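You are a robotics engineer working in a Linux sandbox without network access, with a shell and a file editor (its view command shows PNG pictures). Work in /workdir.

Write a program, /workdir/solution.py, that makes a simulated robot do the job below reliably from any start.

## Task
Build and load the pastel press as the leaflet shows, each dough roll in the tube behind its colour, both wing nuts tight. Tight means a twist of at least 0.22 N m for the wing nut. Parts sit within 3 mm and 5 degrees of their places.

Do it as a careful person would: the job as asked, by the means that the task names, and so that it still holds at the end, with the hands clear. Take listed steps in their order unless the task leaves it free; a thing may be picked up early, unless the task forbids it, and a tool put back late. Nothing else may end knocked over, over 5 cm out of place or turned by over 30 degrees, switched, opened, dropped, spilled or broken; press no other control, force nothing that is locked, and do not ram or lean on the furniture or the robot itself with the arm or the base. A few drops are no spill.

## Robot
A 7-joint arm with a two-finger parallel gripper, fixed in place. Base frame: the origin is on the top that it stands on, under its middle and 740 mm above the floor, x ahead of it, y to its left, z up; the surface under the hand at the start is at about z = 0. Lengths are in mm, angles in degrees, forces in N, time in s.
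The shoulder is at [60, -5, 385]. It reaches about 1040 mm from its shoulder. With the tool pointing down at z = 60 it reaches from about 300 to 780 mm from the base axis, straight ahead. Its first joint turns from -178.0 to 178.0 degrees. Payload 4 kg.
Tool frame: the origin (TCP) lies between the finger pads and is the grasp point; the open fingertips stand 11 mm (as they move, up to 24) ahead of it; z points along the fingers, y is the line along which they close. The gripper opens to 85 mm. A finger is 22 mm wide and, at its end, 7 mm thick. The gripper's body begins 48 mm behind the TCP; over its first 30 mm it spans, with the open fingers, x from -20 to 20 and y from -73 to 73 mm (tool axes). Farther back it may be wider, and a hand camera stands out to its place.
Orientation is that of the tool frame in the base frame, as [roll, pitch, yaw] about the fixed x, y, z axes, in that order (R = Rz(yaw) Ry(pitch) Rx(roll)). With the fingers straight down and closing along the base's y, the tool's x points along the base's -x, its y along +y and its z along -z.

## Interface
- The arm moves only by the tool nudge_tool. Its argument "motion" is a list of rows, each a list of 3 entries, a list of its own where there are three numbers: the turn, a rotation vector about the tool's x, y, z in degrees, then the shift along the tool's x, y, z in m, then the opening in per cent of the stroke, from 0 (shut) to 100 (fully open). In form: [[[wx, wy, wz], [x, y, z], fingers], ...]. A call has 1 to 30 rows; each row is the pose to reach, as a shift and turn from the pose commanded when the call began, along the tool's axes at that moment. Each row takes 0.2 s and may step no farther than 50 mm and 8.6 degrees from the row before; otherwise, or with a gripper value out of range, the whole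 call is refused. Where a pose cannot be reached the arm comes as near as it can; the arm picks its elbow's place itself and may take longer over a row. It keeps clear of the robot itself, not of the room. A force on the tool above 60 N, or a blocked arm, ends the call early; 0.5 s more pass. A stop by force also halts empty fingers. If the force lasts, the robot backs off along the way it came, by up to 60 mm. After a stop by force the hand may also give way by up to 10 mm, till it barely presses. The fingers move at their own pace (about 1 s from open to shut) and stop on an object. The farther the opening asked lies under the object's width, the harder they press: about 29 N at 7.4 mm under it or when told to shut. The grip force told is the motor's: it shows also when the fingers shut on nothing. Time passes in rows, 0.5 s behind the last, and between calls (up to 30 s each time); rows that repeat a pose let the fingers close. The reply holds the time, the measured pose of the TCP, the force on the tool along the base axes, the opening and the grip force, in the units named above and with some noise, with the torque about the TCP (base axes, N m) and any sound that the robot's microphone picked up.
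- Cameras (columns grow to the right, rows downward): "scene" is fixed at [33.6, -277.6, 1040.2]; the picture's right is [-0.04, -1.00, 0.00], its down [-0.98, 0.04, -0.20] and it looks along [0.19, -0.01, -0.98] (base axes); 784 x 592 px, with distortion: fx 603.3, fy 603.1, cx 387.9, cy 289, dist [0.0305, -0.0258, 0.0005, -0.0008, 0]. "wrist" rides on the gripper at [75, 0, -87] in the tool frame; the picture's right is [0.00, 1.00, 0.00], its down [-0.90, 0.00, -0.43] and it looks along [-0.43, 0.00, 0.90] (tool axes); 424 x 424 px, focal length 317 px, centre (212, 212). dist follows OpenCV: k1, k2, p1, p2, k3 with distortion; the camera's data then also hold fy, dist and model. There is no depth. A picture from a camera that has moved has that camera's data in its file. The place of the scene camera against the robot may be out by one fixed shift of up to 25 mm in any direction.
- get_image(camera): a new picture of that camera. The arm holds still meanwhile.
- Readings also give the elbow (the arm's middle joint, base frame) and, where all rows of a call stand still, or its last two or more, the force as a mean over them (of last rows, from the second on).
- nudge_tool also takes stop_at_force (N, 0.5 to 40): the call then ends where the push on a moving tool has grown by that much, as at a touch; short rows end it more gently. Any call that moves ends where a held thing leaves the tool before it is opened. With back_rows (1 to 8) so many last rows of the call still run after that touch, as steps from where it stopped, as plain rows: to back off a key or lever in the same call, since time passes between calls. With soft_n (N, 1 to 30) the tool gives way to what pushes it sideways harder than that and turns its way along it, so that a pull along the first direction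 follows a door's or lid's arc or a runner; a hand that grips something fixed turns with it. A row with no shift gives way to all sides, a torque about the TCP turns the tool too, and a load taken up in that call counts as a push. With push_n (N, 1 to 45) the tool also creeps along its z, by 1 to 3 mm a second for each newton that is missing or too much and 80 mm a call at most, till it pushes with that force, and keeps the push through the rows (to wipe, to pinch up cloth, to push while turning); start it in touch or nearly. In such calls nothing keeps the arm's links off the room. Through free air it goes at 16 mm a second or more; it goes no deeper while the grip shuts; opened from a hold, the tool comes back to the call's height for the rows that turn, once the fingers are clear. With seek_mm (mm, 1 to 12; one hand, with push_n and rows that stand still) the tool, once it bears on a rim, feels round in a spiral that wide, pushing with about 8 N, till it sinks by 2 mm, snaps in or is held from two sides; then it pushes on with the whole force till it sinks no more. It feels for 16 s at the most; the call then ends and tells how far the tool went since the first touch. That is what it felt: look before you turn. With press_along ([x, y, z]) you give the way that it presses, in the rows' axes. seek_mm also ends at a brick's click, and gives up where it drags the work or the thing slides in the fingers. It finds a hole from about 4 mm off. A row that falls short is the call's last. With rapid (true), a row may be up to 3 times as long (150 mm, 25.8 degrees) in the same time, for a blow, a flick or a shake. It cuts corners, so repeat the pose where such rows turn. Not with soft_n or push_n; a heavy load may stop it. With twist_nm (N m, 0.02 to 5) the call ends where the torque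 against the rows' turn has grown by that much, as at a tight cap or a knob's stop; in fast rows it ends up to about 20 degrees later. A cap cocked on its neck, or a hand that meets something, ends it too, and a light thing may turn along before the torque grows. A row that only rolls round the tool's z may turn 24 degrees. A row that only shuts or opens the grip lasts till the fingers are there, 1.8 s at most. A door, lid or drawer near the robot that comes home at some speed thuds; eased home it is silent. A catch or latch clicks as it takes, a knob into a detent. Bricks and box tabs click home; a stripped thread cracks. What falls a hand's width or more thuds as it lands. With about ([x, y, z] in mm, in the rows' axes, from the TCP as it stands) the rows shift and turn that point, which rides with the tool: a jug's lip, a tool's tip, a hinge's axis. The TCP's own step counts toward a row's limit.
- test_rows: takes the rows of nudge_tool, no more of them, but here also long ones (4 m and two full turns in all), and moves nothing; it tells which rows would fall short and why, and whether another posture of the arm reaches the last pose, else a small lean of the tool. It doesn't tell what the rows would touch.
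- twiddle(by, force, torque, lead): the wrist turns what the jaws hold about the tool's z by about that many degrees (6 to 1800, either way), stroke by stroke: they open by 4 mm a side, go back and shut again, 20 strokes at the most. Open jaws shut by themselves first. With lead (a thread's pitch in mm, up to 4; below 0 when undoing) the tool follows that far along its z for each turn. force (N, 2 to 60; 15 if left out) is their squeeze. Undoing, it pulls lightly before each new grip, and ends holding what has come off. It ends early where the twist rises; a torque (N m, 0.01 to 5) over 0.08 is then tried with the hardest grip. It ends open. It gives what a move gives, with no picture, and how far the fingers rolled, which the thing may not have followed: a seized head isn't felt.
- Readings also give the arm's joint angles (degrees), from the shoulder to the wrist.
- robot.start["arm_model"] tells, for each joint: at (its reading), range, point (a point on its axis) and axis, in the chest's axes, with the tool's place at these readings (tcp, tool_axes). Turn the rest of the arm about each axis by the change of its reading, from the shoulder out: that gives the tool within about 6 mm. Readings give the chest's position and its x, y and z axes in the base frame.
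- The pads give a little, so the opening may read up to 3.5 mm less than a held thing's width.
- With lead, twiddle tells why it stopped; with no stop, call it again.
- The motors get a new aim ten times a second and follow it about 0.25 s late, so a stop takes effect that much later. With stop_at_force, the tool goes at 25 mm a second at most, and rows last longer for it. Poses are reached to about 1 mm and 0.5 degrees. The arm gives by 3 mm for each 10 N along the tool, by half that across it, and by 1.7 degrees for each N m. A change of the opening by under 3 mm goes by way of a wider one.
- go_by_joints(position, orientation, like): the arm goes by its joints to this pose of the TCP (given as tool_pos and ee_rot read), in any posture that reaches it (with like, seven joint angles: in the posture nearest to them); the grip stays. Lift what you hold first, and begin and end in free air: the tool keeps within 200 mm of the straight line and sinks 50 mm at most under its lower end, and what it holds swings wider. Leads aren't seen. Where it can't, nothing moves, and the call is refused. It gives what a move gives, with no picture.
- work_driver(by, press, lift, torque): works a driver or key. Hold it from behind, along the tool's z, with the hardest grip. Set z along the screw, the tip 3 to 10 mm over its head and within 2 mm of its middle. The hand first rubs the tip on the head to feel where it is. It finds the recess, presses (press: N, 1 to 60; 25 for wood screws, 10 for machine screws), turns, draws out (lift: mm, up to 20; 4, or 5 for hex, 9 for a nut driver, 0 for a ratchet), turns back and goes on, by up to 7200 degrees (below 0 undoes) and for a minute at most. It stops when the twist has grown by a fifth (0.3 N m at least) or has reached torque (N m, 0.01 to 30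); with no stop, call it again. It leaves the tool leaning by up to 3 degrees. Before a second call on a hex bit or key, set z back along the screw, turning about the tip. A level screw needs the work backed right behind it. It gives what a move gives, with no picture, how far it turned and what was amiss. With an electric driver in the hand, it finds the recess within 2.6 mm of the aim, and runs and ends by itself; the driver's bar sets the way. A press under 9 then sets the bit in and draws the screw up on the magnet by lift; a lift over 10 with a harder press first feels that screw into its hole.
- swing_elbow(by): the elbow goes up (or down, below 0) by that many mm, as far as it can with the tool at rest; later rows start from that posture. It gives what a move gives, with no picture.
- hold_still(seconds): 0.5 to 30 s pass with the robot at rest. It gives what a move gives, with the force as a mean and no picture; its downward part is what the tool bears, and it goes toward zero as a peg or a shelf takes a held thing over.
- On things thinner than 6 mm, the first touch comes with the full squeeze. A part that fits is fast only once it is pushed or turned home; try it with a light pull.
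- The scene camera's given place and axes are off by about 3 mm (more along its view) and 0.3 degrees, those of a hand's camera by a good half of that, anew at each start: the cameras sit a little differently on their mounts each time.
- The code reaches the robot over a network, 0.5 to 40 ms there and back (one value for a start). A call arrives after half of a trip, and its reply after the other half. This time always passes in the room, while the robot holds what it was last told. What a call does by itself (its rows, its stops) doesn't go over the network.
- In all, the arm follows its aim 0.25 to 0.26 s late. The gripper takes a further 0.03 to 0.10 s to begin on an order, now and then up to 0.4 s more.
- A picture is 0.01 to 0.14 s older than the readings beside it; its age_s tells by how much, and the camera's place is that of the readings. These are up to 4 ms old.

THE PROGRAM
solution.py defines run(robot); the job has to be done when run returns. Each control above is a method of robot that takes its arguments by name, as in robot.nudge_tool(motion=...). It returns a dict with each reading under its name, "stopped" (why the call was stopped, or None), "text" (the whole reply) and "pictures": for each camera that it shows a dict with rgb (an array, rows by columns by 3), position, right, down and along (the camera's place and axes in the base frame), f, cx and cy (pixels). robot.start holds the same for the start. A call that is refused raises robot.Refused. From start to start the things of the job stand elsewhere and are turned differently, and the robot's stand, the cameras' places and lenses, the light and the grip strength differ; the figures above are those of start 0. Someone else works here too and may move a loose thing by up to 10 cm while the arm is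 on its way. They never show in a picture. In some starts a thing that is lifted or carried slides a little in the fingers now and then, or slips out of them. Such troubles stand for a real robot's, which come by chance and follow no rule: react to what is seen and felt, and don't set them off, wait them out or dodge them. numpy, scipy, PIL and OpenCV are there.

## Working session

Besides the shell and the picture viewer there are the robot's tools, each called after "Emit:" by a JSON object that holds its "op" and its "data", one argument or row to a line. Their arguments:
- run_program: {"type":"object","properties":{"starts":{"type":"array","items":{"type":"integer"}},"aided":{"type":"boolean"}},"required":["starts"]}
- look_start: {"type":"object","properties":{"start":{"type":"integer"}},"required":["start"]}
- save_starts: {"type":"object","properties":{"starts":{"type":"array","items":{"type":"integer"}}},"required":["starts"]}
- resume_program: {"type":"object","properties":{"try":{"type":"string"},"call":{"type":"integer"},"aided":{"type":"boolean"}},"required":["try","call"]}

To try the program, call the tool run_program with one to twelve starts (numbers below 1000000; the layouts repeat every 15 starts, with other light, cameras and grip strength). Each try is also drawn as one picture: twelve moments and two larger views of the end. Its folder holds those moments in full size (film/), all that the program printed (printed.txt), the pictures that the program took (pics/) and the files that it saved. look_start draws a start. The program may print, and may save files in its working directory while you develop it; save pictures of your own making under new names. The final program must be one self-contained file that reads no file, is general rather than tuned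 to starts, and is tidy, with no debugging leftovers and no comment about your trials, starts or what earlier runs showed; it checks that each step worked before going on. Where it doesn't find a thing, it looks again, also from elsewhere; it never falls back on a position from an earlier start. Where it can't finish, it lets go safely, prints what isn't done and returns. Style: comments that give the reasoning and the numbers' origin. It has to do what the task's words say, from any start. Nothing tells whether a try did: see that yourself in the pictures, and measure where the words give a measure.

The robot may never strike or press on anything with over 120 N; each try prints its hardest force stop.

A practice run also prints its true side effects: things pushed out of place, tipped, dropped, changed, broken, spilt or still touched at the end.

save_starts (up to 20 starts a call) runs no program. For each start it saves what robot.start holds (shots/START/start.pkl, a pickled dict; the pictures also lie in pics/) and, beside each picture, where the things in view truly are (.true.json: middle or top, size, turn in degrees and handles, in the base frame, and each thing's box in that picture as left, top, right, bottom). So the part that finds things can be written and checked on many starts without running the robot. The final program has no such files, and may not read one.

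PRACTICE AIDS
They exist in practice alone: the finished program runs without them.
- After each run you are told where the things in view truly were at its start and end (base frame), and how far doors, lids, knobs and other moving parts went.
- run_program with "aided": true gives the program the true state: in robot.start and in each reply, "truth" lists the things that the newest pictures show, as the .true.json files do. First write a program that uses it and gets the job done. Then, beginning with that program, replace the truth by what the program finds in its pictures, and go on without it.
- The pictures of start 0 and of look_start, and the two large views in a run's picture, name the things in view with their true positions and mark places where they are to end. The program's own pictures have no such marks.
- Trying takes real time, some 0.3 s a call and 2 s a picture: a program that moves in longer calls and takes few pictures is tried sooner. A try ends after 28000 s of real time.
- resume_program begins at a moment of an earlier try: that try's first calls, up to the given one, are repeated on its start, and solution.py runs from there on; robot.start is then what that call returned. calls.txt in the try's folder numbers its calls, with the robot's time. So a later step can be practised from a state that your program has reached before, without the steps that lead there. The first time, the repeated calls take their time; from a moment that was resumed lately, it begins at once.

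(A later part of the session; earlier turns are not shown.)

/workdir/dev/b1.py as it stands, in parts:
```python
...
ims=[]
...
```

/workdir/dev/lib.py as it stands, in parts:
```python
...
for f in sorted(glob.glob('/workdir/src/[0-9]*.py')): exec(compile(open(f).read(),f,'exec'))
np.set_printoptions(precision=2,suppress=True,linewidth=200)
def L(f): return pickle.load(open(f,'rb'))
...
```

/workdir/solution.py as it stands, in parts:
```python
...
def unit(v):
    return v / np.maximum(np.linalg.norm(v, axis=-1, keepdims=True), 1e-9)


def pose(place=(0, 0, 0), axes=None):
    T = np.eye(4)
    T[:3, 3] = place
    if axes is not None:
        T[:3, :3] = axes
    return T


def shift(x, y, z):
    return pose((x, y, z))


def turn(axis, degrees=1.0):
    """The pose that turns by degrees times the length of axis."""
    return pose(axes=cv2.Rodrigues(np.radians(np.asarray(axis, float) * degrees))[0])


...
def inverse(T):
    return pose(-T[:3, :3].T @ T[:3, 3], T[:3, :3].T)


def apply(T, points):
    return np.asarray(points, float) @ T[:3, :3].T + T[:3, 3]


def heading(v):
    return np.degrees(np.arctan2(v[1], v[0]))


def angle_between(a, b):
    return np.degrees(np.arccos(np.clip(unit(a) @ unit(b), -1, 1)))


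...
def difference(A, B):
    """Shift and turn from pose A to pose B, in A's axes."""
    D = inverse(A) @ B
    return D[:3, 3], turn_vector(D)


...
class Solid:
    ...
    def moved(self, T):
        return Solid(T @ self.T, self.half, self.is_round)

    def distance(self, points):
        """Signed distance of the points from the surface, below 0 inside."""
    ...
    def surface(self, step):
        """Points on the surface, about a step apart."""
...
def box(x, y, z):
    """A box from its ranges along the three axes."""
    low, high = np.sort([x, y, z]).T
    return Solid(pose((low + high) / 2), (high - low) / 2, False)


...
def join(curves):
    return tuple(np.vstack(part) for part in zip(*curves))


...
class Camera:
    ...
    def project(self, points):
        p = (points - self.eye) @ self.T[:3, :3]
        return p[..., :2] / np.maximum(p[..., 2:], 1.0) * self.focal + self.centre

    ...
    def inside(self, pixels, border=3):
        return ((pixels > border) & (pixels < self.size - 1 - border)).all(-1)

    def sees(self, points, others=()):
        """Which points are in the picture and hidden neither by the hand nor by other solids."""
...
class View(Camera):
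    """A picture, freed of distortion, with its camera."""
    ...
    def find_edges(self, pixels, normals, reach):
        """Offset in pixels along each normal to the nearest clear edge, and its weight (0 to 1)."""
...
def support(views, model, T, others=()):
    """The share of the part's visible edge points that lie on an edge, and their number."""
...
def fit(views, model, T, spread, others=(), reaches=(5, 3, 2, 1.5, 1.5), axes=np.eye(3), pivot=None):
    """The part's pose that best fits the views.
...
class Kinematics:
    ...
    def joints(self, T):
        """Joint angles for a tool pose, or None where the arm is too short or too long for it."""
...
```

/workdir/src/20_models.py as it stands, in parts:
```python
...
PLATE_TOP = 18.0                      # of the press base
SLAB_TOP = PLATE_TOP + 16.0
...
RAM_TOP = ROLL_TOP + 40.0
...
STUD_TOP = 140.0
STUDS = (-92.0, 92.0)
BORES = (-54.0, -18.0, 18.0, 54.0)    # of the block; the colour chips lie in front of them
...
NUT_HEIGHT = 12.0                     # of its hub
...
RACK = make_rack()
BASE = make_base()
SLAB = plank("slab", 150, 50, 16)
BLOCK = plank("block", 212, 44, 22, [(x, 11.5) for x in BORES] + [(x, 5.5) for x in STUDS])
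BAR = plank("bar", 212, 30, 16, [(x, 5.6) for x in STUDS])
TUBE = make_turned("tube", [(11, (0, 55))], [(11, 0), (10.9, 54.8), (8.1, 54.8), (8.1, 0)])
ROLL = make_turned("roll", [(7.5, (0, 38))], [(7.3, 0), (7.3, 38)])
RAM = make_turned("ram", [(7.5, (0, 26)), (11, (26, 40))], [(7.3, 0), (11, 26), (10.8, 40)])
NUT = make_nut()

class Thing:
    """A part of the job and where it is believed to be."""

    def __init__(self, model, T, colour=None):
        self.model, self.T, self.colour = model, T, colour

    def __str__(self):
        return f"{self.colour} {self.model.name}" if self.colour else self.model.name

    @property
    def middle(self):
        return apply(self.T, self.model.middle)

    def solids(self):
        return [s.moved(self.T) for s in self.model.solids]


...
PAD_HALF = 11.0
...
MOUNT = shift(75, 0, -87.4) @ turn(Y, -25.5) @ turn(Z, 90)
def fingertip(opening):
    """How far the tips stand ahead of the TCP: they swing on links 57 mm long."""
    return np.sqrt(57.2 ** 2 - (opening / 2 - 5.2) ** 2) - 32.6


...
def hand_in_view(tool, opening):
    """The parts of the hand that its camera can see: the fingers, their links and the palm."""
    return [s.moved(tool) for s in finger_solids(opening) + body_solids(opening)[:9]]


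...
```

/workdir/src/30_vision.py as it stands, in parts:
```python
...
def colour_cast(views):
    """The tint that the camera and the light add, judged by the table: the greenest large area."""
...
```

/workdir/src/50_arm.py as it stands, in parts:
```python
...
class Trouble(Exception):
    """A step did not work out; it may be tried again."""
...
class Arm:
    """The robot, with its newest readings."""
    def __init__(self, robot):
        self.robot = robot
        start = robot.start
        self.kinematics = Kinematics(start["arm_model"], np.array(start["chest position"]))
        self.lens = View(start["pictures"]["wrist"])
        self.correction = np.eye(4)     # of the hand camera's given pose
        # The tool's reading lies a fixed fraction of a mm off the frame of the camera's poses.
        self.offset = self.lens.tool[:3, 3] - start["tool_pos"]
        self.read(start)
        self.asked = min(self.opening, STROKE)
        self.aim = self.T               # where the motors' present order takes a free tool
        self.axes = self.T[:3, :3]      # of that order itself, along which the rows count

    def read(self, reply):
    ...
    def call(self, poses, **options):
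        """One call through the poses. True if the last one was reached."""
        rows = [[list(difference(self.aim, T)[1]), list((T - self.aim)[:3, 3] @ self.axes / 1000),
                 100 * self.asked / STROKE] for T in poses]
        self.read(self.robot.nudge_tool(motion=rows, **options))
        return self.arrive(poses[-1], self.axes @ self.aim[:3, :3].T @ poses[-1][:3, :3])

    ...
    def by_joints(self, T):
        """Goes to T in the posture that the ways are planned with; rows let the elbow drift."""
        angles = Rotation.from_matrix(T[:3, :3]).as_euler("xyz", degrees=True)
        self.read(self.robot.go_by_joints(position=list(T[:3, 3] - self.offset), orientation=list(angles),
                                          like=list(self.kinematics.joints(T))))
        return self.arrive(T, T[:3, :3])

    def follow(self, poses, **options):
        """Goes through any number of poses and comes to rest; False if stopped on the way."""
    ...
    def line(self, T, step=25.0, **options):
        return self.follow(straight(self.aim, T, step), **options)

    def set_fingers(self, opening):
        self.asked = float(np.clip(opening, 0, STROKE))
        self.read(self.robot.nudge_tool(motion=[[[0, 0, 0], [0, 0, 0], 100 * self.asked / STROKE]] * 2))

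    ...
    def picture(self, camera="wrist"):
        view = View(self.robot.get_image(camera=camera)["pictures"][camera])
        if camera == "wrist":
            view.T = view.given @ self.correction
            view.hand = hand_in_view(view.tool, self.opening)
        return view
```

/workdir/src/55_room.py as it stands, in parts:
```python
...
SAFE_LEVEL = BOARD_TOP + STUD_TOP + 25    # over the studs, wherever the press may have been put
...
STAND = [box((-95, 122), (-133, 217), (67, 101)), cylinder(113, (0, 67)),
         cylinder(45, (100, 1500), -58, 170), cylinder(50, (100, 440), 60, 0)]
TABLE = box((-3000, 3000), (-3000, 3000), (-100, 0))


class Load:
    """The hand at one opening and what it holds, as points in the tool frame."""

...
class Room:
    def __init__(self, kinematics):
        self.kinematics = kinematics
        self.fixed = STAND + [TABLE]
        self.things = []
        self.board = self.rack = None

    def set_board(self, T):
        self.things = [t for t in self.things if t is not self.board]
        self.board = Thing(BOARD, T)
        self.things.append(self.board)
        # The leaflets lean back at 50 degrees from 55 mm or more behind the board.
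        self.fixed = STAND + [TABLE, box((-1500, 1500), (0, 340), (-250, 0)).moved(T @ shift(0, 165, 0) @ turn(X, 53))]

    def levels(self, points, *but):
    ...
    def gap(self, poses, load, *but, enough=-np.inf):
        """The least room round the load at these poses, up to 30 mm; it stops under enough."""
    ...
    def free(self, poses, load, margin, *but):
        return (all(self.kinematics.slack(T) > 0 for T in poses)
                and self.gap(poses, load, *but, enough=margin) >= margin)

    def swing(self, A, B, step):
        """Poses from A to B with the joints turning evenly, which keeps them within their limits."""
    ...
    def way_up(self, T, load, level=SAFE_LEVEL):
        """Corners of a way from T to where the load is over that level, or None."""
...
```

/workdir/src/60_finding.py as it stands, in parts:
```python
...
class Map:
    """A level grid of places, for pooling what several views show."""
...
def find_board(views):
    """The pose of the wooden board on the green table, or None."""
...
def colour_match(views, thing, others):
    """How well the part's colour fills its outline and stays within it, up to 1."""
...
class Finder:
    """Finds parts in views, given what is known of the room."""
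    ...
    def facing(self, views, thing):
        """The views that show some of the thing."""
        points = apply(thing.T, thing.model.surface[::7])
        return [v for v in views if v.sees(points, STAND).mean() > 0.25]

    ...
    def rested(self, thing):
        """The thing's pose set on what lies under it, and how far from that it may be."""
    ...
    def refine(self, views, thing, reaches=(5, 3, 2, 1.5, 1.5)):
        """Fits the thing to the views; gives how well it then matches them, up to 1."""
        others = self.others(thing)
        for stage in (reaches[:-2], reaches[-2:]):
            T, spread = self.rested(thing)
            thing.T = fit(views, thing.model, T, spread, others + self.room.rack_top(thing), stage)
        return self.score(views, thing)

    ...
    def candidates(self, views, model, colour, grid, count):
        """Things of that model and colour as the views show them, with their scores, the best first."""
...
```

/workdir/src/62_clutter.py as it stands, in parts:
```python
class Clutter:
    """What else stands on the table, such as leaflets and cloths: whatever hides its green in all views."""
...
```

View /workdir/v/a.png

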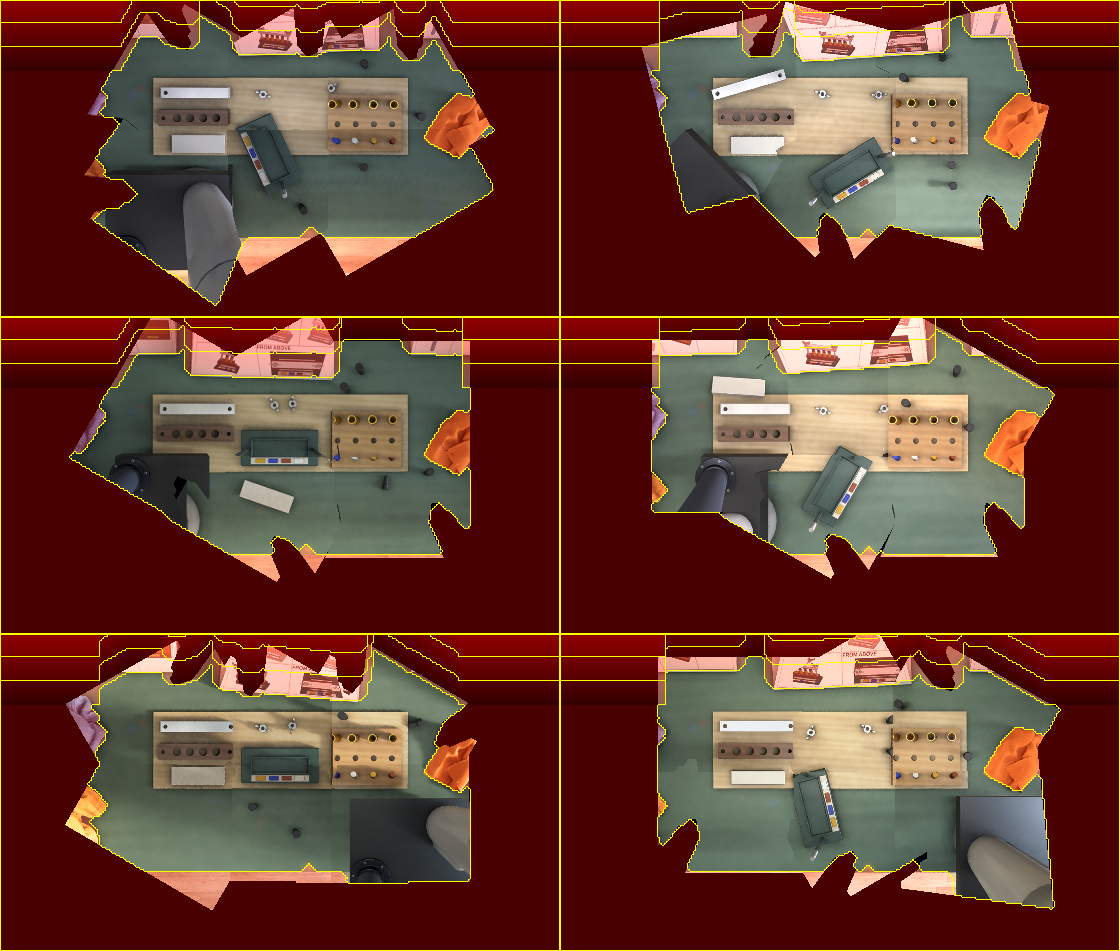

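```bash
cd /workdir; python3 - <<'E'
p='src/20_models.py'; s=open(p).read()
s=s.replace('''class Thing:''','''class Group:
    """Things that move as one, in the frame of the first. It can be fitted like a model."""

    def __init__(self, things):
        self.members = [(t.model, inverse(things[0].T) @ t.T) for t in things]
        self.solids = [s.moved(T) for model, T in self.members for s in model.solids]
        self.middle = things[0].model.middle

    def contour(self, eye):
        curves = [(T, model.contour(apply(inverse(T), eye))) for model, T in self.members]
        return join([(apply(T, points), tangents @ T[:3, :3].T) for T, (points, tangents) in curves])


class Thing:''')
open(p,'w').write(s)

p='src/50_arm.py'; s=open(p).read()
s=s.replace('''        self.correction = np.eye(4)     # of the hand camera's given pose
''','''        self.correction = np.eye(4)     # of the hand camera's given pose
        self.cast = 0.0                 # of its colours
''')
s=s.replace('''            view.T = view.given @ self.correction
''','''            view.T = view.given @ self.correction
            view.tone -= self.cast
''')
s=s.replace('''        return view
''','''        return view


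''')
open(p,'w').write(s)

p='src/55_room.py'; s=open(p).read()
s=s.replace('''        self.board = self.rack = None
''','''        self.board = self.rack = self.clutter = None
        self.press = []         # the base, and the parts that have been put on it
''')
s=s.replace('''        self.fixed = STAND + [TABLE, box((-1500, 1500), (0, 340), (-250, 0)).moved(T @ shift(0, 165, 0) @ turn(X, 53))]
''','''        self.fixed = STAND + [TABLE, WALL.moved(T), LEAFLETS.moved(T)]

    def set_clutter(self, clutter):
        self.clutter = clutter
        self.fixed[-1] = clutter

    def move_press(self, T):
        motion = T @ inverse(self.press[0].T)
        for thing in self.press:
            thing.T = motion @ thing.T
''')
s=s.replace('''        # The leaflets lean back at 50 degrees from 55 mm or more behind the board.
''','')
s=s.replace('''TABLE = box((-3000, 3000), (-3000, 3000), (-100, 0))
''','''TABLE = box((-3000, 3000), (-3000, 3000), (-100, 0))
# In the board's frame. Till they are seen, leaflets are taken to lean back from 50 mm behind it all along.
WALL = box((-1500, 1500), (345, 500), (0, 1500))
LEAFLETS = box((-1500, 1500), (0, 340), (-250, 0)).moved(shift(0, 165, 0) @ turn(X, 53))
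''')
s+='''


'''
open(p,'w').write(s.rstrip('\n')+'\n\n\n')
E
cat > src/65_hand.py <<'E'


# ---------------------------------------------------------------------------
# The hand: moving through the room with or without a part.
# ---------------------------------------------------------------------------

class Hand:
    def __init__(self, arm, room):
        self.arm, self.room = arm, room
        self.held = None        # the thing between the fingers
        self.grip = None        # the tool's pose in that thing's frame

    def load(self):
        return Load(self.arm.opening, self.held, self.grip)

    def travel(self, T):
        """Goes to a pose in free air, round whatever is known to be in the way."""
        arm = self.arm
        for attempt in range(3):
            if attempt or self.drift() > 22:
                self.straighten()
            way = self.room.way(arm.aim, T, self.load(), 32 if self.held else 45)
            if way is None:
                raise Trouble("no free way")
            if arm.follow(way):
                return
            note('travel short', arm.stopped, arm.joints)  #dev
            if arm.stopped:
                raise Trouble(arm.stopped)
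        raise Trouble("the arm can't get there")

    def drift(self):
        """How far the arm's posture is from the one that the ways are planned with."""
        planned = self.room.kinematics.joints(self.arm.T)
        return 0 if planned is None else np.abs(planned - self.arm.joints)[4:].max()

    def straighten(self):
        """Takes the planned posture again, high up, since the tool may stray meanwhile."""
        corners = self.room.way_up(self.arm.aim, self.load(), SAFE_LEVEL + 50)
        note('straighten', self.arm.joints, corners is not None)  #dev
        if corners and all(self.arm.line(T) for T in corners[1:]):
            try:
                self.arm.by_joints(corners[-1])
            except self.arm.robot.Refused:
                pass            # the present posture has to do

    def feel(self, T, force, step):
        """Goes straight to T, that many mm a row; False if it met something with that force first."""
        if self.arm.line(T, step, stop_at_force=force):
            return True
        note('feel', self.arm.stopped, self.arm.force, difference(T, self.arm.T)[0])  #dev
        if not self.arm.stopped:
            raise Trouble("the arm can't get there")
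        return False

    def go(self, T, step=12.0):
        """Goes straight to T, where nothing should be in the way."""
        if not self.arm.line(T, step):
            raise Trouble(self.arm.stopped or "the arm can't get there")

    def picture(self):
        """A picture from the hand camera, in which what the hand holds counts as part of the hand."""
        view = self.arm.picture()
        if self.held:
            self.held.T = view.tool @ inverse(self.grip)
            view.hand = view.hand + self.held.solids()
        return view

    def see_grip(self, view):
        """Measures how the part lies in the fingers; False if it isn't seen there."""
        thing, tool = self.held, view.tool
        hand, view.hand = view.hand, hand_in_view(tool, self.arm.opening)
        # Between flat pads it can only slide along them, and swing about the line that joins them.
        fits = [fit([view], thing.model, thing.T, spread, (), reaches, tool[:3, :3], apply(tool, (0, 0, 12)))
                for spread, reaches in (((0.7, 0.3, 0.4, 0.3, 0.7, 0.3), (4, 3, 2, 1.5, 1.5)),
                                        ((4, 0.5, 4, 0.5, 6, 0.5), (18, 13, 9, 6, 4, 3, 2, 1.5, 1.5)))]
        scores = [support([view], thing.model, T)[0] for T in fits]
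        best = int(scores[1] > scores[0] + 0.04)
        note('in hand', np.round(scores, 2), *(np.r_[difference(tool @ shift(0, 0, 12), T @ inverse(thing.T) @ tool @ shift(0, 0, 12))] for T in fits))  #dev
        thing.T = fits[best]
        show('hand', view, [thing])  #dev
        seen = scores[best] > 0.3 and colour_match([view], thing, []) > 0.15
        view.hand = hand
        if seen:
            self.grip = inverse(thing.T) @ tool
        return seen
E
cat > src/70_looking.py <<'E'


# ---------------------------------------------------------------------------
# Looking: where to hold the camera, and keeping track of where the things are.
# ---------------------------------------------------------------------------

# What there is to find, large parts first, since they hide and carry the small ones.
PARTS = ([(model, None) for model in (BASE, RACK, BLOCK, BAR, SLAB)] + [(TUBE, None)] * 4
         + [(ROLL, colour) for colour in DOUGH] + [(RAM, None)] * 4 + [(NUT, None)] * 2)
# A part that is there scores 0.5 to 0.9, a chance likeness seldom over 0.4.
SURE, LIKELY = 0.5, 0.3
OVERVIEW = 390.0        # from this far a picture spans 520 mm, and a roll is 12 pixels thick
CLOSE = 210.0           # the fingertips are then still 75 mm from what is looked at
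# Places in the board's frame: those that cover its surroundings, and those between and beyond them.
SURVEY = ((300, 40), (0, 40), (-300, 40), (-300, -160), (0, -160), (300, -160))
WIDER = ((500, -200), (500, 100), (150, 110), (-150, 110), (-500, 100), (-500, -200), (-150, -260), (150, -260))


class Scout:
    def __init__(self, hand):
        self.hand, self.arm, self.room = hand, hand.arm, hand.room
        self.finder = Finder(self.room)

    def look(self, points, distance, hiding=(), unlike=(), wrist=None):
        """A picture of the points from as steeply as will do, or None.

        It is taken from another side than the views in unlike, and with the last joint near wrist.
        """
        kinematics, target = self.room.kinematics, np.mean(points, 0)
        now, options = self.arm.joints, []
        sides = [unit(view.eye - target) for view in unlike]
        for lean in (0, 12, 24, 36, 48):
            for bearing in range(0, 360, 30) if lean else [0]:
                eye = pose(target) @ turn(Z, bearing) @ turn(Y, lean) @ shift(0, 0, distance)
                alike = sum(max(36 - angle_between(eye[:3, 2], side), 0) for side in sides)
                for roll in range(0, 360, 30):
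                    T = eye @ turn(Z, roll) @ turn(X, 180) @ inverse(MOUNT)
                    slack = kinematics.slack(T)
                    if slack > 4:
                        q = kinematics.joints(T)
                        effort = 0.04 * np.abs(q - now).max() if wrist is None else 0.3 * abs(q[6] - wrist)
                        options.append((lean + 2 * alike + effort + 0.4 * max(20 - slack, 0), T))
        load, best = self.hand.load(), (np.inf, None)
        for cost, T in sorted(options, key=lambda option: option[0]):
            if cost >= best[0]:
                break
            camera = self.arm.camera(T, self.arm.opening)
            if self.hand.held:
                camera.hand += [s.moved(T @ inverse(self.hand.grip)) for s in self.hand.held.model.solids]
            cost += 80 * (1 - camera.sees(points, hiding).mean())
            if cost < best[0] and self.room.free([T], load, 15) and self.room.way_up(T, load):
                best = cost, T
        if best[1] is None:
            return None
        self.hand.travel(best[1])
        return self.hand.picture()

    def overview(self, places):
        """Pictures from high over these places, but for those that the robot stands on."""
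        places = [p for p in places if STAND[0].distance(np.r_[p[:2], 85]) > 15]
        views = [self.look(np.array([p]), OVERVIEW) for p in places]
        return [view for view in views if view]

    def on_board(self, spots):
        return [apply(self.room.board.T, (x, y, 0)) for x, y in spots]

    def find_the_board(self):
        """Sets the board from the scene camera's pictures, moving the arm aside if it hides it."""
        arm = self.arm
        view = View(arm.robot.start["pictures"]["scene"])
        # The wrist may start near its limit, where turning either way would look the same to the plans.
        arm.line(arm.aim @ turn(Z, 0.4 * arm.joints[6]))
        for bearing in (35, -35, 0, None):
            view.tone -= colour_cast([view])
            T = find_board([view])
            if T is not None:
                return self.room.set_board(T)
            if bearing is not None:
                # Higher than anything on the table, and too close in to meet the wall.
                arm.follow(self.room.swing(arm.aim, turn(Z, bearing) @ shift(380, 0, 380) @ turn(X, 180), 40))
                view = arm.picture("scene")
        raise Trouble("the board isn't to be seen")

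    def survey(self):
        """Finds everything, and how the hand camera sits on its mount."""
        room = self.room
        self.find_the_board()
        views = self.overview(self.on_board(SURVEY))
        self.arm.cast = colour_cast(views)
        for view in views:
            view.tone -= self.arm.cast
        T = find_board(views)
        if T is not None:
            room.set_board(T)
        self.take_stock(views, SURE)
        if room.press:
            views += self.calibrate(views)
            self.take_stock(views, SURE)
        if self.missing():
            views += self.overview(self.on_board(WIDER))
            self.take_stock(views, LIKELY)
        room.set_clutter(Clutter(views, room))
        show('survey', views, room.things)  #dev

    def missing(self):
        parts = list(PARTS)
        for thing in self.room.things[:]:
            if (thing.model, thing.colour) in parts:
                parts.remove((thing.model, thing.colour))
        return parts

    def whole_map(self):
        return Map(self.room.board.T, (-720, 720), (-420, 280), 3)

    def take_stock(self, views, least):
        """Adds the missing parts that the views show with at least that score."""
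        room, missing = self.room, self.missing()
        for model, colour in dict.fromkeys(missing):
            wanted = missing.count((model, colour))
            for score, thing in self.finder.candidates(views, model, colour, self.whole_map(), wanted + 3):
                if wanted and score > least and self.is_new(thing):
                    note('found', thing, round(score, 2))  #dev
                    room.things.append(thing)
                    room.rack = thing if model is RACK else room.rack
                    room.press = [thing] if model is BASE else room.press
                    wanted -= 1

    def is_new(self, thing, *but):
        """Whether the thing's place isn't taken by something known."""
        core = apply(thing.T, thing.model.middle + 0.5 * (thing.model.surface[::5] - thing.model.middle))
        solids = STAND + self.room.solids(self.room.board, self.room.rack, *but)
        return np.mean(np.min([solid.distance(core) for solid in solids], 0) < 0) < 0.2

    def around_press(self, wrists):
        """Views of the press from different sides, with the last joint near these angles."""
        base, views = self.room.press[0], []
        points = apply(base.T, [(x, y, z) for x in STUDS for y, z in ((-55, 10), (55, 10), (0, STUD_TOP))])
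        for wrist in wrists:
            view = self.look(points, 300, STAND, views, wrist)
            views += [view] if view else []
        return views

    def calibrate(self, survey):
        """Fits the camera's mount to the large parts, seen with the hand turned well apart."""
        room = self.room
        views = self.around_press((-100, 0, 100))
        large = [t for t in room.things if t.model.radius > 40 and t is not room.board]
        spreads = [self.finder.rested(thing)[1] for thing in large]
        self.arm.correction = calibrate(survey + views, large + [room.board], spreads + [(3, 3, 0.2, 0.05, 0.05, 1)])
        note('mount', *difference(np.eye(4), self.arm.correction), 'base', desc(room.press[0].T))  #dev
        for thing in room.things:
            if thing.model.radius < 40:
                self.finder.refine(self.finder.facing(survey + views, thing), thing)
        return views

    def look_at(self, thing, unlike=()):
        points = apply(thing.T, thing.model.surface)
        points = points[points[:, 2] > points[:, 2].max() - 8]
        return self.look(points[::len(points) // 40 + 1], CLOSE + 0.7 * thing.model.radius, self.finder.others(thing), unlike)

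    def confirm(self, thing):
        """Whether close views from two sides show the thing about where it is believed to be."""
        views = []
        for _ in range(2):
            view = self.look_at(thing, views)
            views += [view] if view else []
            if not views or self.finder.refine(views, thing, (9, 6, 4, 2, 1.5, 1.5)) < LIKELY:
                note('not confirmed', thing)  #dev
                show('unconfirmed', views, [thing])  #dev
                return False
        note('confirmed', thing, self.finder.score(views, thing))  #dev
        return self.finder.score(views, thing) > SURE - 0.1

    def search(self, model, colour, near=None):
        """Looks for a part, first round a place, then all over the table; it is added to the room."""
        rounds = [self.on_board(SURVEY), self.on_board(WIDER)]
        if near is not None:
            rounds.insert(0, [near * (1, 1, 0) + side * 60 * self.room.board.T[:3, 0] for side in (-1, 1)])
        views, tried = [], []
        for places in rounds:
            views += self.overview(places)
            for score, thing in self.finder.candidates(views, model, colour, self.whole_map(), 6)[:3]:
                note('candidate', thing, round(score, 2), desc(thing.T))  #dev
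                if score > LIKELY - 0.1 and self.is_new(thing) and all(np.linalg.norm(thing.middle - p) > 4 for p in tried):
                    tried.append(thing.middle)
                    self.room.things.append(thing)
                    if self.confirm(thing):
                        return thing
                    self.room.things.remove(thing)
        raise Trouble(f"the {Thing(model, None, colour)} isn't to be found")

    def locate(self, thing):
        """Brings the thing's pose up to date, wherever it has got to."""
        before = thing.T
        if not self.confirm(thing):
            thing.T = before
            self.room.things.remove(thing)
            try:
                found = self.search(thing.model, thing.colour, thing.middle)
                self.room.things.remove(found)
                thing.T = found.T
            finally:
                self.room.things.append(thing)

    def fit_press(self, views, free):
        """The press's pose in the views and its support; unless free, it only slides on the table."""
        room, group = self.room, Group(self.room.press)
        others = STAND + room.solids(room.board, room.rack, self.hand.held, *room.press)
        spread = (3, 3, 1.5, 1.5, 1.5, 2) if free else (3, 3, 0.05, 0.02, 0.02, 2)
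        T = fit(views, group, room.press[0].T, spread, others, (7, 5, 3, 2, 1.5, 1.5))
        return T, support(views, group, T, others)[0]

    def see_press(self, view):
        """Follows small shifts of the press; False if it has rocked or been moved."""
        (T, score), (rocked, better) = (self.fit_press([view], free) for free in (False, True))
        note('press', round(score, 2), round(better, 2), np.r_[difference(self.room.press[0].T, T)], np.r_[difference(self.room.press[0].T, rocked)])  #dev
        if score < 0.4 or better > score + 0.06 and angle_between(T[:3, 2], rocked[:3, 2]) > 0.4:
            return False
        self.room.move_press(T)
        return True

    def measure_press(self):
        """Takes the press's pose anew from several sides, after finding it again if need be."""
        room = self.room
        for _ in range(2):
            views = self.around_press((None, None))
            T, score = self.fit_press(views, True)
            note('measure press', round(score, 2), desc(T))  #dev
            if score > 0.45:
                return room.move_press(T)
            base, things = room.press[0], room.things
            room.things = [t for t in things if t not in room.press]
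            try:
                room.move_press(self.search(BASE, None, base.middle).T)
            finally:
                room.things = things
        raise Trouble("the press isn't to be found")
E
cat > src/75_gripping.py <<'E'


# ---------------------------------------------------------------------------
# Gripping: which grip lets the hand take a part here and leave it there.
# ---------------------------------------------------------------------------

HOVER = 65.0            # this far back from a grip, the part is in the middle of the picture
LIFT = 28.0             # takes any part clear of the rack, or of what it leans on


class Face:
    """Where the pads bear on a part: either side of it along y, on a patch of its x and z.

    The fingers stay over floor, to clear the table and the part's seat. They are asked to close
    by squeeze more than the width. Long parts may be held off their middle by the offsets.
    """

    def __init__(self, width, half, z, floor, squeeze=8.0, offsets=(0,), yaw=0):
        self.width, self.floor, self.squeeze, self.offsets, self.yaw = width, floor, squeeze, offsets, yaw
        self.middle = np.array([0, 0, np.mean(z)])
        patch = np.meshgrid(np.linspace(-half, half, 7), [0], np.linspace(z[0] + 0.5, z[1] - 0.5, 12))
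        self.patch = np.stack(patch, -1).reshape(-1, 3)

    def grip(self, tilt, floors):
        """The tool's pose, leaning by tilt, that has most of the patch on the pads, and that share."""
        tip, axes = fingertip(self.width), turn(Y, 180 - tilt)[:3, :3]
        spots = np.array([(x, 0, tip - depth) for depth in range(2, 15) for x in range(-8, 9, 2)])
        origins = self.middle - spots @ axes.T
        on_pad = (self.patch - origins[:, None]) @ axes
        shares = ((np.abs(on_pad[..., 0]) < PAD_HALF + 0.5) & (on_pad[..., 2] < tip)).mean(1)
        corners = origins[:, None] + np.array([(-PAD_HALF, 0, tip), (PAD_HALF, 0, tip)]) @ axes.T
        for up, level in floors:
            shares *= (corners @ up).min(1) >= level
        best = np.argmax(shares - 0.004 * np.abs(spots[:, 0]) + 0.002 * spots[:, 2])
        return pose(origins[best], axes), shares[best]


HUB = Face(22, 2, (1, NUT_HEIGHT), 2.5)
FACES = {
    SLAB: [Face(50, 11, (5, 16), 5.5, offsets=range(-60, 61, 15))],
    BLOCK: [Face(44, 11, (4, 22), 4, offsets=range(-72, 73, 18))],
    BAR: [Face(30, 11, (3, 16), 3, offsets=range(-72, 73, 18))],
    TUBE: [Face(22, 2, (36, 55), 28)],
    ROLL: [Face(15, 2, (26, 38), 24, squeeze=3.0)],     # about 12 N, so as not to dent it
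    RAM: [Face(22, 2, (26, 40), 20)],
    NUT: [HUB, Face(48, 2, (11, 20), 11.5, yaw=90)],    # across the wings only to get it out of a corner
}


def twins(model, T):
    """Poses in which a part fills the same space; a lying one keeps its y level."""
    if not model.is_round:
        return [T, T @ turn(Z, 180)]
    if abs(T[2, 2]) > 0.9:
        return [T @ turn(Z, spin) for spin in range(0, 360, 15)]
    T = T @ turn(Z, heading(-T[2, :2]))
    return [T] if model is RAM else [T, T @ shift(0, 0, model.size[2]) @ turn(X, 180)]


class Seat:
    """Where a part is to go: at an offset from a holder, into which it slides for the last entry mm.

    It is let go drop mm short of there.
    """

    def __init__(self, holder, offset, entry=0.0, drop=0.0):
        self.holder, self.offset, self.entry, self.drop = holder, offset, entry, drop

    @property
    def T(self):
        return self.holder.T @ self.offset

    def raised(self, height):
        """The motion that takes the part from its seat to that height over it."""
        return pose(self.holder.T[:3, 2] * height)


class Grip:
    """A way to take a part: the part's pose, the tool's pose in it, and how far to open for it."""

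    def __init__(self, face, T, G, opening):
        self.face, self.T, self.G, self.opening = face, T, G, opening


class Planner:
    def __init__(self, arm, room):
        self.arm, self.room = arm, room

    def strain(self, T):
        """A cost for leaning, for a slanting view, and for joints near their limits."""
        slack = self.room.kinematics.slack(T)
        lean, slant = (angle_between(P[:3, 2], -Z) for P in (T, T @ MOUNT))
        return 0.6 * lean + 0.2 * slant + 0.6 * max(20 - slack, 0) if slack > 0 and lean < 62 else np.inf

    def crowding(self, tool, load, *but):
        """A cost for things close beside the hand; what is just under the fingers doesn't count."""
        return 3 * max(9 - self.room.gap([shift(0, 0, 7) @ tool], load, *but), 0)

    def pick_cost(self, thing, face, tool, G):
        """The cost of gripping with the tool there, and the opening to come with."""
        room, carried = self.room, Load(face.width, thing, G)
        lifted = [shift(0, 0, height) @ tool for height in (0, LIFT / 2, LIFT)]
        if room.free(lifted, Load(face.width), 0.8, thing):
            approach = [tool @ shift(0, 0, -back) for back in (0, 10, 24, 42, HOVER)]
            for play, cost in ((7.0, 0), (3.5, 8)):
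                load = Load(face.width + 2 * play)
                if room.free(approach, load, 1.5) and room.way_up(approach[-1], load) and room.way_up(lifted[-1], carried):
                    return cost + self.crowding(tool, load, thing), face.width + 2 * play
        return np.inf, None

    def place_cost(self, thing, face, tool, G, seat):
        """The cost of leaving the thing in its seat with the tool there."""
        room, opened = self.room, Load(face.width + 9)
        descent = [seat.raised(height) @ tool for height in np.linspace(seat.drop, seat.entry + LIFT, 6)]
        retreat = [descent[0] @ shift(0, 0, -back) for back in (0, 10, 24, 45)]
        if (room.free(descent, Load(face.width), 0.8, thing) and room.free(retreat, opened, 0.8, thing)
                and room.way_up(descent[-1], Load(face.width, thing, G)) and room.way_up(retreat[-1], opened)):
            return self.crowding(descent[0], opened, thing)
        return np.inf

    def best_place(self, thing, face, G, seat, limit=np.inf):
        """The best twin of the seated pose for that grip, as (cost, turn from the seat), if under the limit."""
        best = limit, None
        # A leaning hand feels its way into a seat less well than an upright one.
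        options = [(1.5 * self.strain(seat.raised(seat.drop) @ T @ G), T) for T in twins(thing.model, seat.T)]
        for cost, T in sorted(options, key=lambda option: option[0]):
            if cost >= best[0]:
                break
            cost += self.place_cost(thing, face, T @ G, G, seat)
            if cost < best[0]:
                best = cost, inverse(seat.T) @ T
        return best

    def grips(self, model, face, stances):
        """Grips that keep the fingers off the ground in these poses of the part, with their costs."""
        floors = []
        for T in stances:
            up = twins(model, T)[0][2, :3]
            floors.append((Z, face.floor) if up[2] > 0.9 else (up, (model.surface @ up).min() + 2))
        for tilt in (0, 10, 20, 30, 38, 45, 52, 65, 80, 90, 120, 135, 150, 180) if model.is_round else range(-48, 49, 8):
            G, share = face.grip(tilt, floors)
            for offset in face.offsets if share > 0.4 else ():
                for flip in (0, 180) if model.is_round and tilt % 180 else (0,):
                    H = turn(Z, face.yaw) @ shift(offset, 0, 0) @ G @ turn(Z, flip)
                    yield 25 * (1 - share) + 0.35 * abs(offset) + 30 * (not self.shows_slip(model, face, H)), H

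    def shows_slip(self, model, face, G):
        """Whether the camera sees an end or a hole of the part in that grip, which tell how far it slid."""
        camera = self.arm.camera(G, face.width)
        points, tangents = model.contour(camera.eye)
        points = points[np.abs(tangents[:, 0]) < 0.7]
        return (camera.sees(points, model.solids) & camera.inside(camera.project(points), 15)).sum() >= 10

    def plan(self, thing, seat, faces, limit=np.inf, upright=False):
        """The best grip to take the thing to the seat with, as (cost, grip), if under the limit."""
        best, poses = (limit, None), twins(thing.model, thing.T)
        now = self.arm.joints
        options = []
        for face in faces:
            for cost, G in self.grips(thing.model, face, (thing.T, seat.T)):
                least = 1.5 * min(self.strain(seat.raised(seat.drop) @ T @ G) for T in twins(thing.model, seat.T))
                if least < limit and (not upright or G[2, 2] < -0.9999):
                    picks = sorted(((self.strain(T @ G), T) for T in poses), key=lambda pick: pick[0])
                    options.append((cost + least + picks[0][0], cost, least, face, G, picks))
        for bound, cost, least, face, G, picks in sorted(options, key=lambda option: option[0]):
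            if bound >= best[0]:
                break
            placing, twin = self.best_place(thing, face, G, seat, best[0] - cost - picks[0][0])
            for strain, T in picks if twin is not None else ():
                total = cost + placing + strain
                if total >= best[0]:
                    break
                picking, opening = self.pick_cost(thing, face, T @ G, G)
                total += picking + 0.01 * np.abs(self.room.kinematics.joints(T @ G) - now).max()
                if total < best[0]:
                    best = total, Grip(face, T, G, opening)
        return best
E
cat > src/80_job.py <<'E'


# ---------------------------------------------------------------------------
# The job.
# ---------------------------------------------------------------------------

class Job:
    def __init__(self, robot):
        self.arm = Arm(robot)
        self.room = Room(self.arm.kinematics)
        self.hand = Hand(self.arm, self.room)
        self.scout = Scout(self.hand)
        self.finder = self.scout.finder
        self.planner = Planner(self.arm, self.room)
        self.face = None

    def pick(self, thing, grip):
        arm, hand = self.arm, self.hand
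        thing.T = grip.T
        arm.set_fingers(grip.opening)
        hand.travel(thing.T @ grip.G @ shift(0, 0, -HOVER))
        view = hand.picture()
        score = self.finder.refine([view], thing, (7, 5, 3, 2, 1.5, 1.5))
        note('hover', thing, round(score, 2), np.r_[difference(grip.T, thing.T)], arm.joints)  #dev
        show('hover', view, [thing])  #dev
        tool = thing.T @ grip.G
        hand.go(tool @ shift(0, 0, -45))
        if not (hand.feel(tool @ shift(0, 0, -4), 5, 5) and hand.feel(tool, 5, 2)):
            raise Trouble(f"the hand met something on its way to the {thing}")
        note('at grip', np.r_[difference(tool, arm.T)])  #dev
        (x, _, z), (_, tilt, _) = difference(tool, arm.T)
        arm.set_fingers(grip.face.width - grip.face.squeeze)
        note('closed', arm.opening, arm.force)  #dev
        hand.held, hand.grip, self.face = thing, grip.G @ shift(x, 0, z) @ turn(Y, tilt), grip.face
        hand.feel(shift(0, 0, LIFT) @ arm.aim, 25, 5)
        note('lifted', arm.opening, arm.force, arm.torque)  #dev

    def aim(self, seat, twin):
        hand, room = self.hand, self.room
        over = seat.raised(seat.entry + LIFT) @ seat.T @ twin @ hand.grip
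        group, load, best = Group(room.press), hand.load(), (-1, over)
        ahead, aside = unit(over[:3, 0] * (1, 1, 0)), unit(over[:3, 1] * (1, 1, 0))
        for x, y, z in [(0, 0, 0)] + [(x, y, 15) for x in (0, 30) for y in (-55, 55)] * (hand.held.model.radius > 40):
            T = pose(x * ahead + y * aside + z * Z) @ over
            if room.free([T], load, 10):
                camera = self.arm.camera(T, self.arm.opening)
                camera.hand += [s.moved(T @ inverse(hand.grip)) for s in hand.held.model.solids]
                points = apply(room.press[0].T, group.contour(apply(inverse(room.press[0].T), camera.eye))[0])
                best = max(best, (camera.sees(points, room.solids(hand.held)).sum(), T), key=lambda entry: entry[0])
        hand.travel(best[1])
        view = hand.picture()
        hand.see_grip(view)
        self.scout.see_press(view)
        holder = seat.holder
        if holder.model is not BASE:
            T = fit([view], holder.model, holder.T, (0.4, 0.4, 0.05, 0.03, 0.03, 0.2), room.solids(holder, hand.held), (2, 1.5, 1.5))
            note('holder', np.r_[difference(holder.T, T)])  #dev
            holder.T = T
        show('aim', view, room.press)  #dev

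    def insert(self, seat):
        arm, hand, thing = self.arm, self.hand, self.hand.held
        cost, twin = self.planner.best_place(thing, self.face, hand.grip, seat)
        self.aim(seat, twin)
        home = seat.T @ twin @ hand.grip
        hand.go(seat.raised(seat.entry + 15) @ home)
        hand.go(seat.raised(seat.entry + 2.5) @ home, 5)
        note('over', np.r_[difference(seat.T @ twin, arm.T @ inverse(hand.grip))], arm.joints)  #dev
        if seat.entry > 6 and not hand.feel(seat.raised(seat.entry - 5) @ home, 3, 1):
            arm.call([arm.aim] * 3, push_n=8, seek_mm=3, press_along=list(-seat.T[:3, 2] @ arm.T[:3, :3]))
            note('seek', arm.stopped, np.r_[difference(seat.T @ twin, arm.T @ inverse(hand.grip))])  #dev
            arm.aim, arm.axes = arm.T, arm.T[:3, :3]
        if seat.entry > 6:
            hand.feel(seat.raised(seat.drop + (0 if seat.drop else 4)) @ home, 5, 3)
        if not seat.drop:
            hand.feel(seat.raised(-3) @ home, 4, 1)
        note('down', np.r_[difference(seat.T @ twin, arm.T @ inverse(hand.grip))], arm.force)  #dev
        arm.set_fingers(self.face.width + 9)
        hand.held = None
        thing.T = seat.T @ twin
        self.room.press.append(thing)
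        hand.go(arm.aim @ shift(0, 0, -45))

    def check(self, thing, seat):
        view = self.scout.look_at(thing)
        self.scout.see_press(view)
        others = self.finder.others(thing)
        T = fit([view], thing.model, thing.T, (1, 1, 0.2, 0.1, 0.1, 1), others)
        note('check', thing, np.r_[difference(thing.T, T)], support([view], thing.model, T, others))  #dev
        thing.T = T
        show('check', view, [thing])  #dev

    def put(self, model, colour, seat):
        options = [(self.planner.plan(t, seat, FACES[model][:1]), t) for t in self.room.things
                   if t.model is model and t.colour == colour and t not in self.room.press]
        (cost, grip), thing = min(options, key=lambda option: option[0][0])
        note('--', thing, cost, grip and grip.G[:3, 2:].T)  #dev
        self.pick(thing, grip)
        self.insert(seat)
        self.check(thing, seat)
        return thing

    def do(self):
        self.scout.survey()
        base = self.room.press[0]
        self.put(SLAB, None, Seat(base, shift(0, 0, PLATE_TOP), 4))
        block = self.put(BLOCK, None, Seat(base, shift(0, 0, SLAB_TOP), STUD_TOP - SLAB_TOP))
        if block.T[:3, 0] @ base.T[:3, 0] < 0:
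            block.T = block.T @ turn(Z, 180)
        tubes = [self.put(TUBE, None, Seat(block, shift(x, 0, 0), 22)) for x in BORES]
        for tube, colour in zip(tubes, DOUGH):
            self.put(ROLL, colour, Seat(tube, np.eye(4), 55, 33))
        for tube in tubes:
            self.put(RAM, None, Seat(tube, shift(0, 0, 38), 17))
        self.put(BAR, None, Seat(base, shift(0, 0, RAM_TOP), STUD_TOP - RAM_TOP))


def run(robot):
    Job(robot).do()
E
cat > dev/log.py <<'E'


# ---- development only ----
import pickle as _pickle, time as _time, os as _os, traceback as _tb
np.set_printoptions(precision=2,suppress=True,linewidth=200)
_S={'n':0,'t':0,'k':0}
def desc(T): return '%s yaw %.2f tilt %s'%(T[:3,3],heading(T[:3,0]),np.degrees(T[:2,2]))
def note(*a):
    with open('notes.txt','a') as f: print(_S['n'],'t%.0f'%_S['t'],*[('%.2f'%x if isinstance(x,float) else x) for x in a],file=f)
def show(tag,views,things):
    views=views if isinstance(views,list) else [views]; ims=[]
    for v in views:
        s=2; im=cv2.resize(np.clip(v.rgb,0,255).astype('u1'),None,fx=s,fy=s,interpolation=cv2.INTER_CUBIC)
        for t in things:
            P,px,n=v.contour(t.model,t.T,[q for u in things if u is not t for q in u.solids()])
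            if not len(P): continue
            o,w=v.find_edges(px,n,1.5)
            for p,oo,ww in zip(px,o,w):
                q=np.round((p+0.5)*s-0.5).astype(int)
                im[q[1]:q[1]+2,q[0]:q[0]+2]=(0,255,0) if ww>0 and abs(oo)<0.5 else ((255,255,0) if ww>0 and abs(oo)<1.2 else (255,0,0))
        ims.append(im)
    if ims:
        while len(ims)>3 and len(ims)%3: ims.append(0*ims[0])
        cv2.imwrite('s%04d_%s.jpg'%(_S['n'],tag),np.vstack([np.hstack(ims[i:i+3]) for i in range(0,len(ims),3)])[...,::-1])
class _Log:
    def __init__(s,r):
        s._r=r; s.start=r.start; s.Refused=r.Refused; s.f=open('log.pkl','wb'); s.txt=open('log.txt','w')
        s._put('start',{},r.start)
    def _put(s,name,kw,rep):
        _pickle.dump((_S['n'],name,kw,rep),s.f); s.f.flush(); _S['t']=rep.get('t',_S['t'])
        k={a:b for a,b in kw.items() if a!='motion'}
        if 'motion' in kw: k['rows']=len(kw['motion']); m=kw['motion'][-1]; k['last']=[np.round(m[0],1).tolist(),np.round(np.array(m[1])*1000,2).tolist(),round(m[2],1)]
        t=' | '.join(l for l in rep['text'].split('\n') if not l.startswith(('chest','elbow','joints allow')))
        print(_S['n'],name,k,'=>',t,file=s.txt,flush=True)
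    def __getattr__(s,name):
        f=getattr(s._r,name)
        def g(**kw):
            try: rep=f(**kw)
            except s.Refused as e:
                _S['n']+=1; print(_S['n'],name,'REFUSED',e,file=s.txt,flush=True); raise
            _S['n']+=1; s._put(name,kw,rep); return rep
        return g
_run=run
def run(robot):
    t0=_time.time(); c0=_time.process_time()
    try: _run(_Log(robot))
    except Exception:
        note(_tb.format_exc()); print(_tb.format_exc()[-600:])
    note('END real %.0f cpu %.0f'%(_time.time()-t0,_time.process_time()-c0))
E
cat > dev/build.sh <<'E'
#!/bin/bash
# build.sh [extra dev files]: solution.py from src; without extras it is the final file, free of the dev lines
cd /workdir
if [ $# -gt 0 ]; then cat src/[0-9]*.py "$@" > solution.py; else cat src/[0-9]*.py | grep -v '  #dev$' > solution.py; fi
python3 - <<'P'
import re
s=open('/workdir/solution.py').read()
open('/workdir/solution.py','w').write(re.sub(r'\n{4,}','\n\n\n',s).rstrip('\n')+'\n')
P
python3 -m py_compile solution.py
E
sed -i 's/^np.set_printoptions/def note(*a): pass\ndef show(*a): pass\nnp.set_printoptions/' dev/lib.py
python3 - <<'E'
p='/workdir/src/60_finding.py'; s=open(p).read()
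print('guess_board' in s)
E
bash dev/build.sh dev/log.py
```

```text
False
```

Emit:
{"op": "run_program", "data": {
  "starts": [2],
  "aided": true
}}

```text
start 2: the program ran to its end; ended at 90 s after 32 calls; force stops 0; side effects: none; picture: runs/010_start2/film.png
truly, at the start (base frame, mm): pastel press base middle [401.0, -94.0, 78.0], turned -45.0 degrees; plaster slab middle [199.0, 58.0, 16.0], turned -45.0 degrees; mould block middle [252.0, 118.0, 19.0], turned -45.0 degrees; pressure bar middle [279.0, 232.0, 16.0], turned 132.0 degrees; mould tube middle [585.0, -161.0, 36.0], turned -45.0 degrees; yellow dough roll middle [576.0, -316.0, 27.0], turned -45.0 degrees; ram middle [299.0, -259.0, 20.0], turned 112.0 degrees; mould tube middle [622.0, -197.0, 36.0], turned -45.0 degrees; blue dough roll middle [503.0, -243.0, 27.0], turned -45.0 degrees; ram middle [504.0, -42.0, 28.0], turned -77.0 degrees; mould tube middle [658.0, -234.0, 36.0], turned -45.0 degrees; brown dough roll middle [613.0, -353.0, 27.0], turned -45.0 degrees; ram middle [266.0, -186.0, 20.0], turned 82.0 degrees; mould tube middle [695.0, -271.0, 36.0], turned -45.0 degrees; white dough roll middle [540.0, -279.0, 27.0], turned -45.0 degrees; ram middle [555.0, -136.0, 28.0], turned -150.0 degrees
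truly, at the end (base frame, mm): pastel press base middle [401.0, -94.0, 78.0], turned -45.0 degrees; plaster slab middle [199.0, 58.0, 16.0], turned -45.0 degrees; mould block middle [252.0, 118.0, 19.0], turned -45.0 degrees; pressure bar middle [279.0, 232.0, 16.0], turned 132.0 degrees; mould tube middle [585.0, -161.0, 36.0], turned -45.0 degrees; yellow dough roll middle [576.0, -316.0, 27.0], turned -45.0 degrees; ram middle [299.0, -259.0, 20.0], turned 112.0 degrees; mould tube middle [622.0, -197.0, 36.0], turned -45.0 degrees; blue dough roll middle [503.0, -243.0, 27.0], turned -45.0 degrees; ram middle [504.0, -42.0, 28.0], turned -77.0 degrees; mould tube middle [658.0, -234.0, 36.0], turned -45.0 degrees; brown dough roll middle [613.0, -353.0, 27.0], turned -45.0 degrees; ram middle [266.0, -186.0, 20.0], turned 82.0 degrees; mould tube middle [695.0, -271.0, 36.0], turned -45.0 degrees; white dough roll middle [540.0, -279.0, 27.0], turned -45.0 degrees; ram middle [555.0, -136.0, 28.0], turned -150.0 degrees
k (most recent call last):
  File "solution.py", line 1851, in run
    try: _run(_Log(robot))
         ~~~~^^^^^^^^^^^^^
  File "solution.py", line 1805, in run
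    Job(robot).do()
    ~~~~~~~~~~~~~^^
  File "solution.py", line 1792, in do
    self.put(SLAB, None, Seat(base, shift(0, 0, PLATE_TOP), 4))
    ~~~~~~~~^^^^^^^^^^^^^^^^^^^^^^^^^^^^^^^^^^^^^^^^^^^^^^^^^^^
  File "solution.py", line 1784, in put
    self.pick(thing, grip)
    ~~~~~~~~~^^^^^^^^^^^^^
  File "solution.py", line 1705, in pick
    thing.T = grip.T
              ^^^^^^
AttributeError: 'NoneType' object has no attribute 'T'
```

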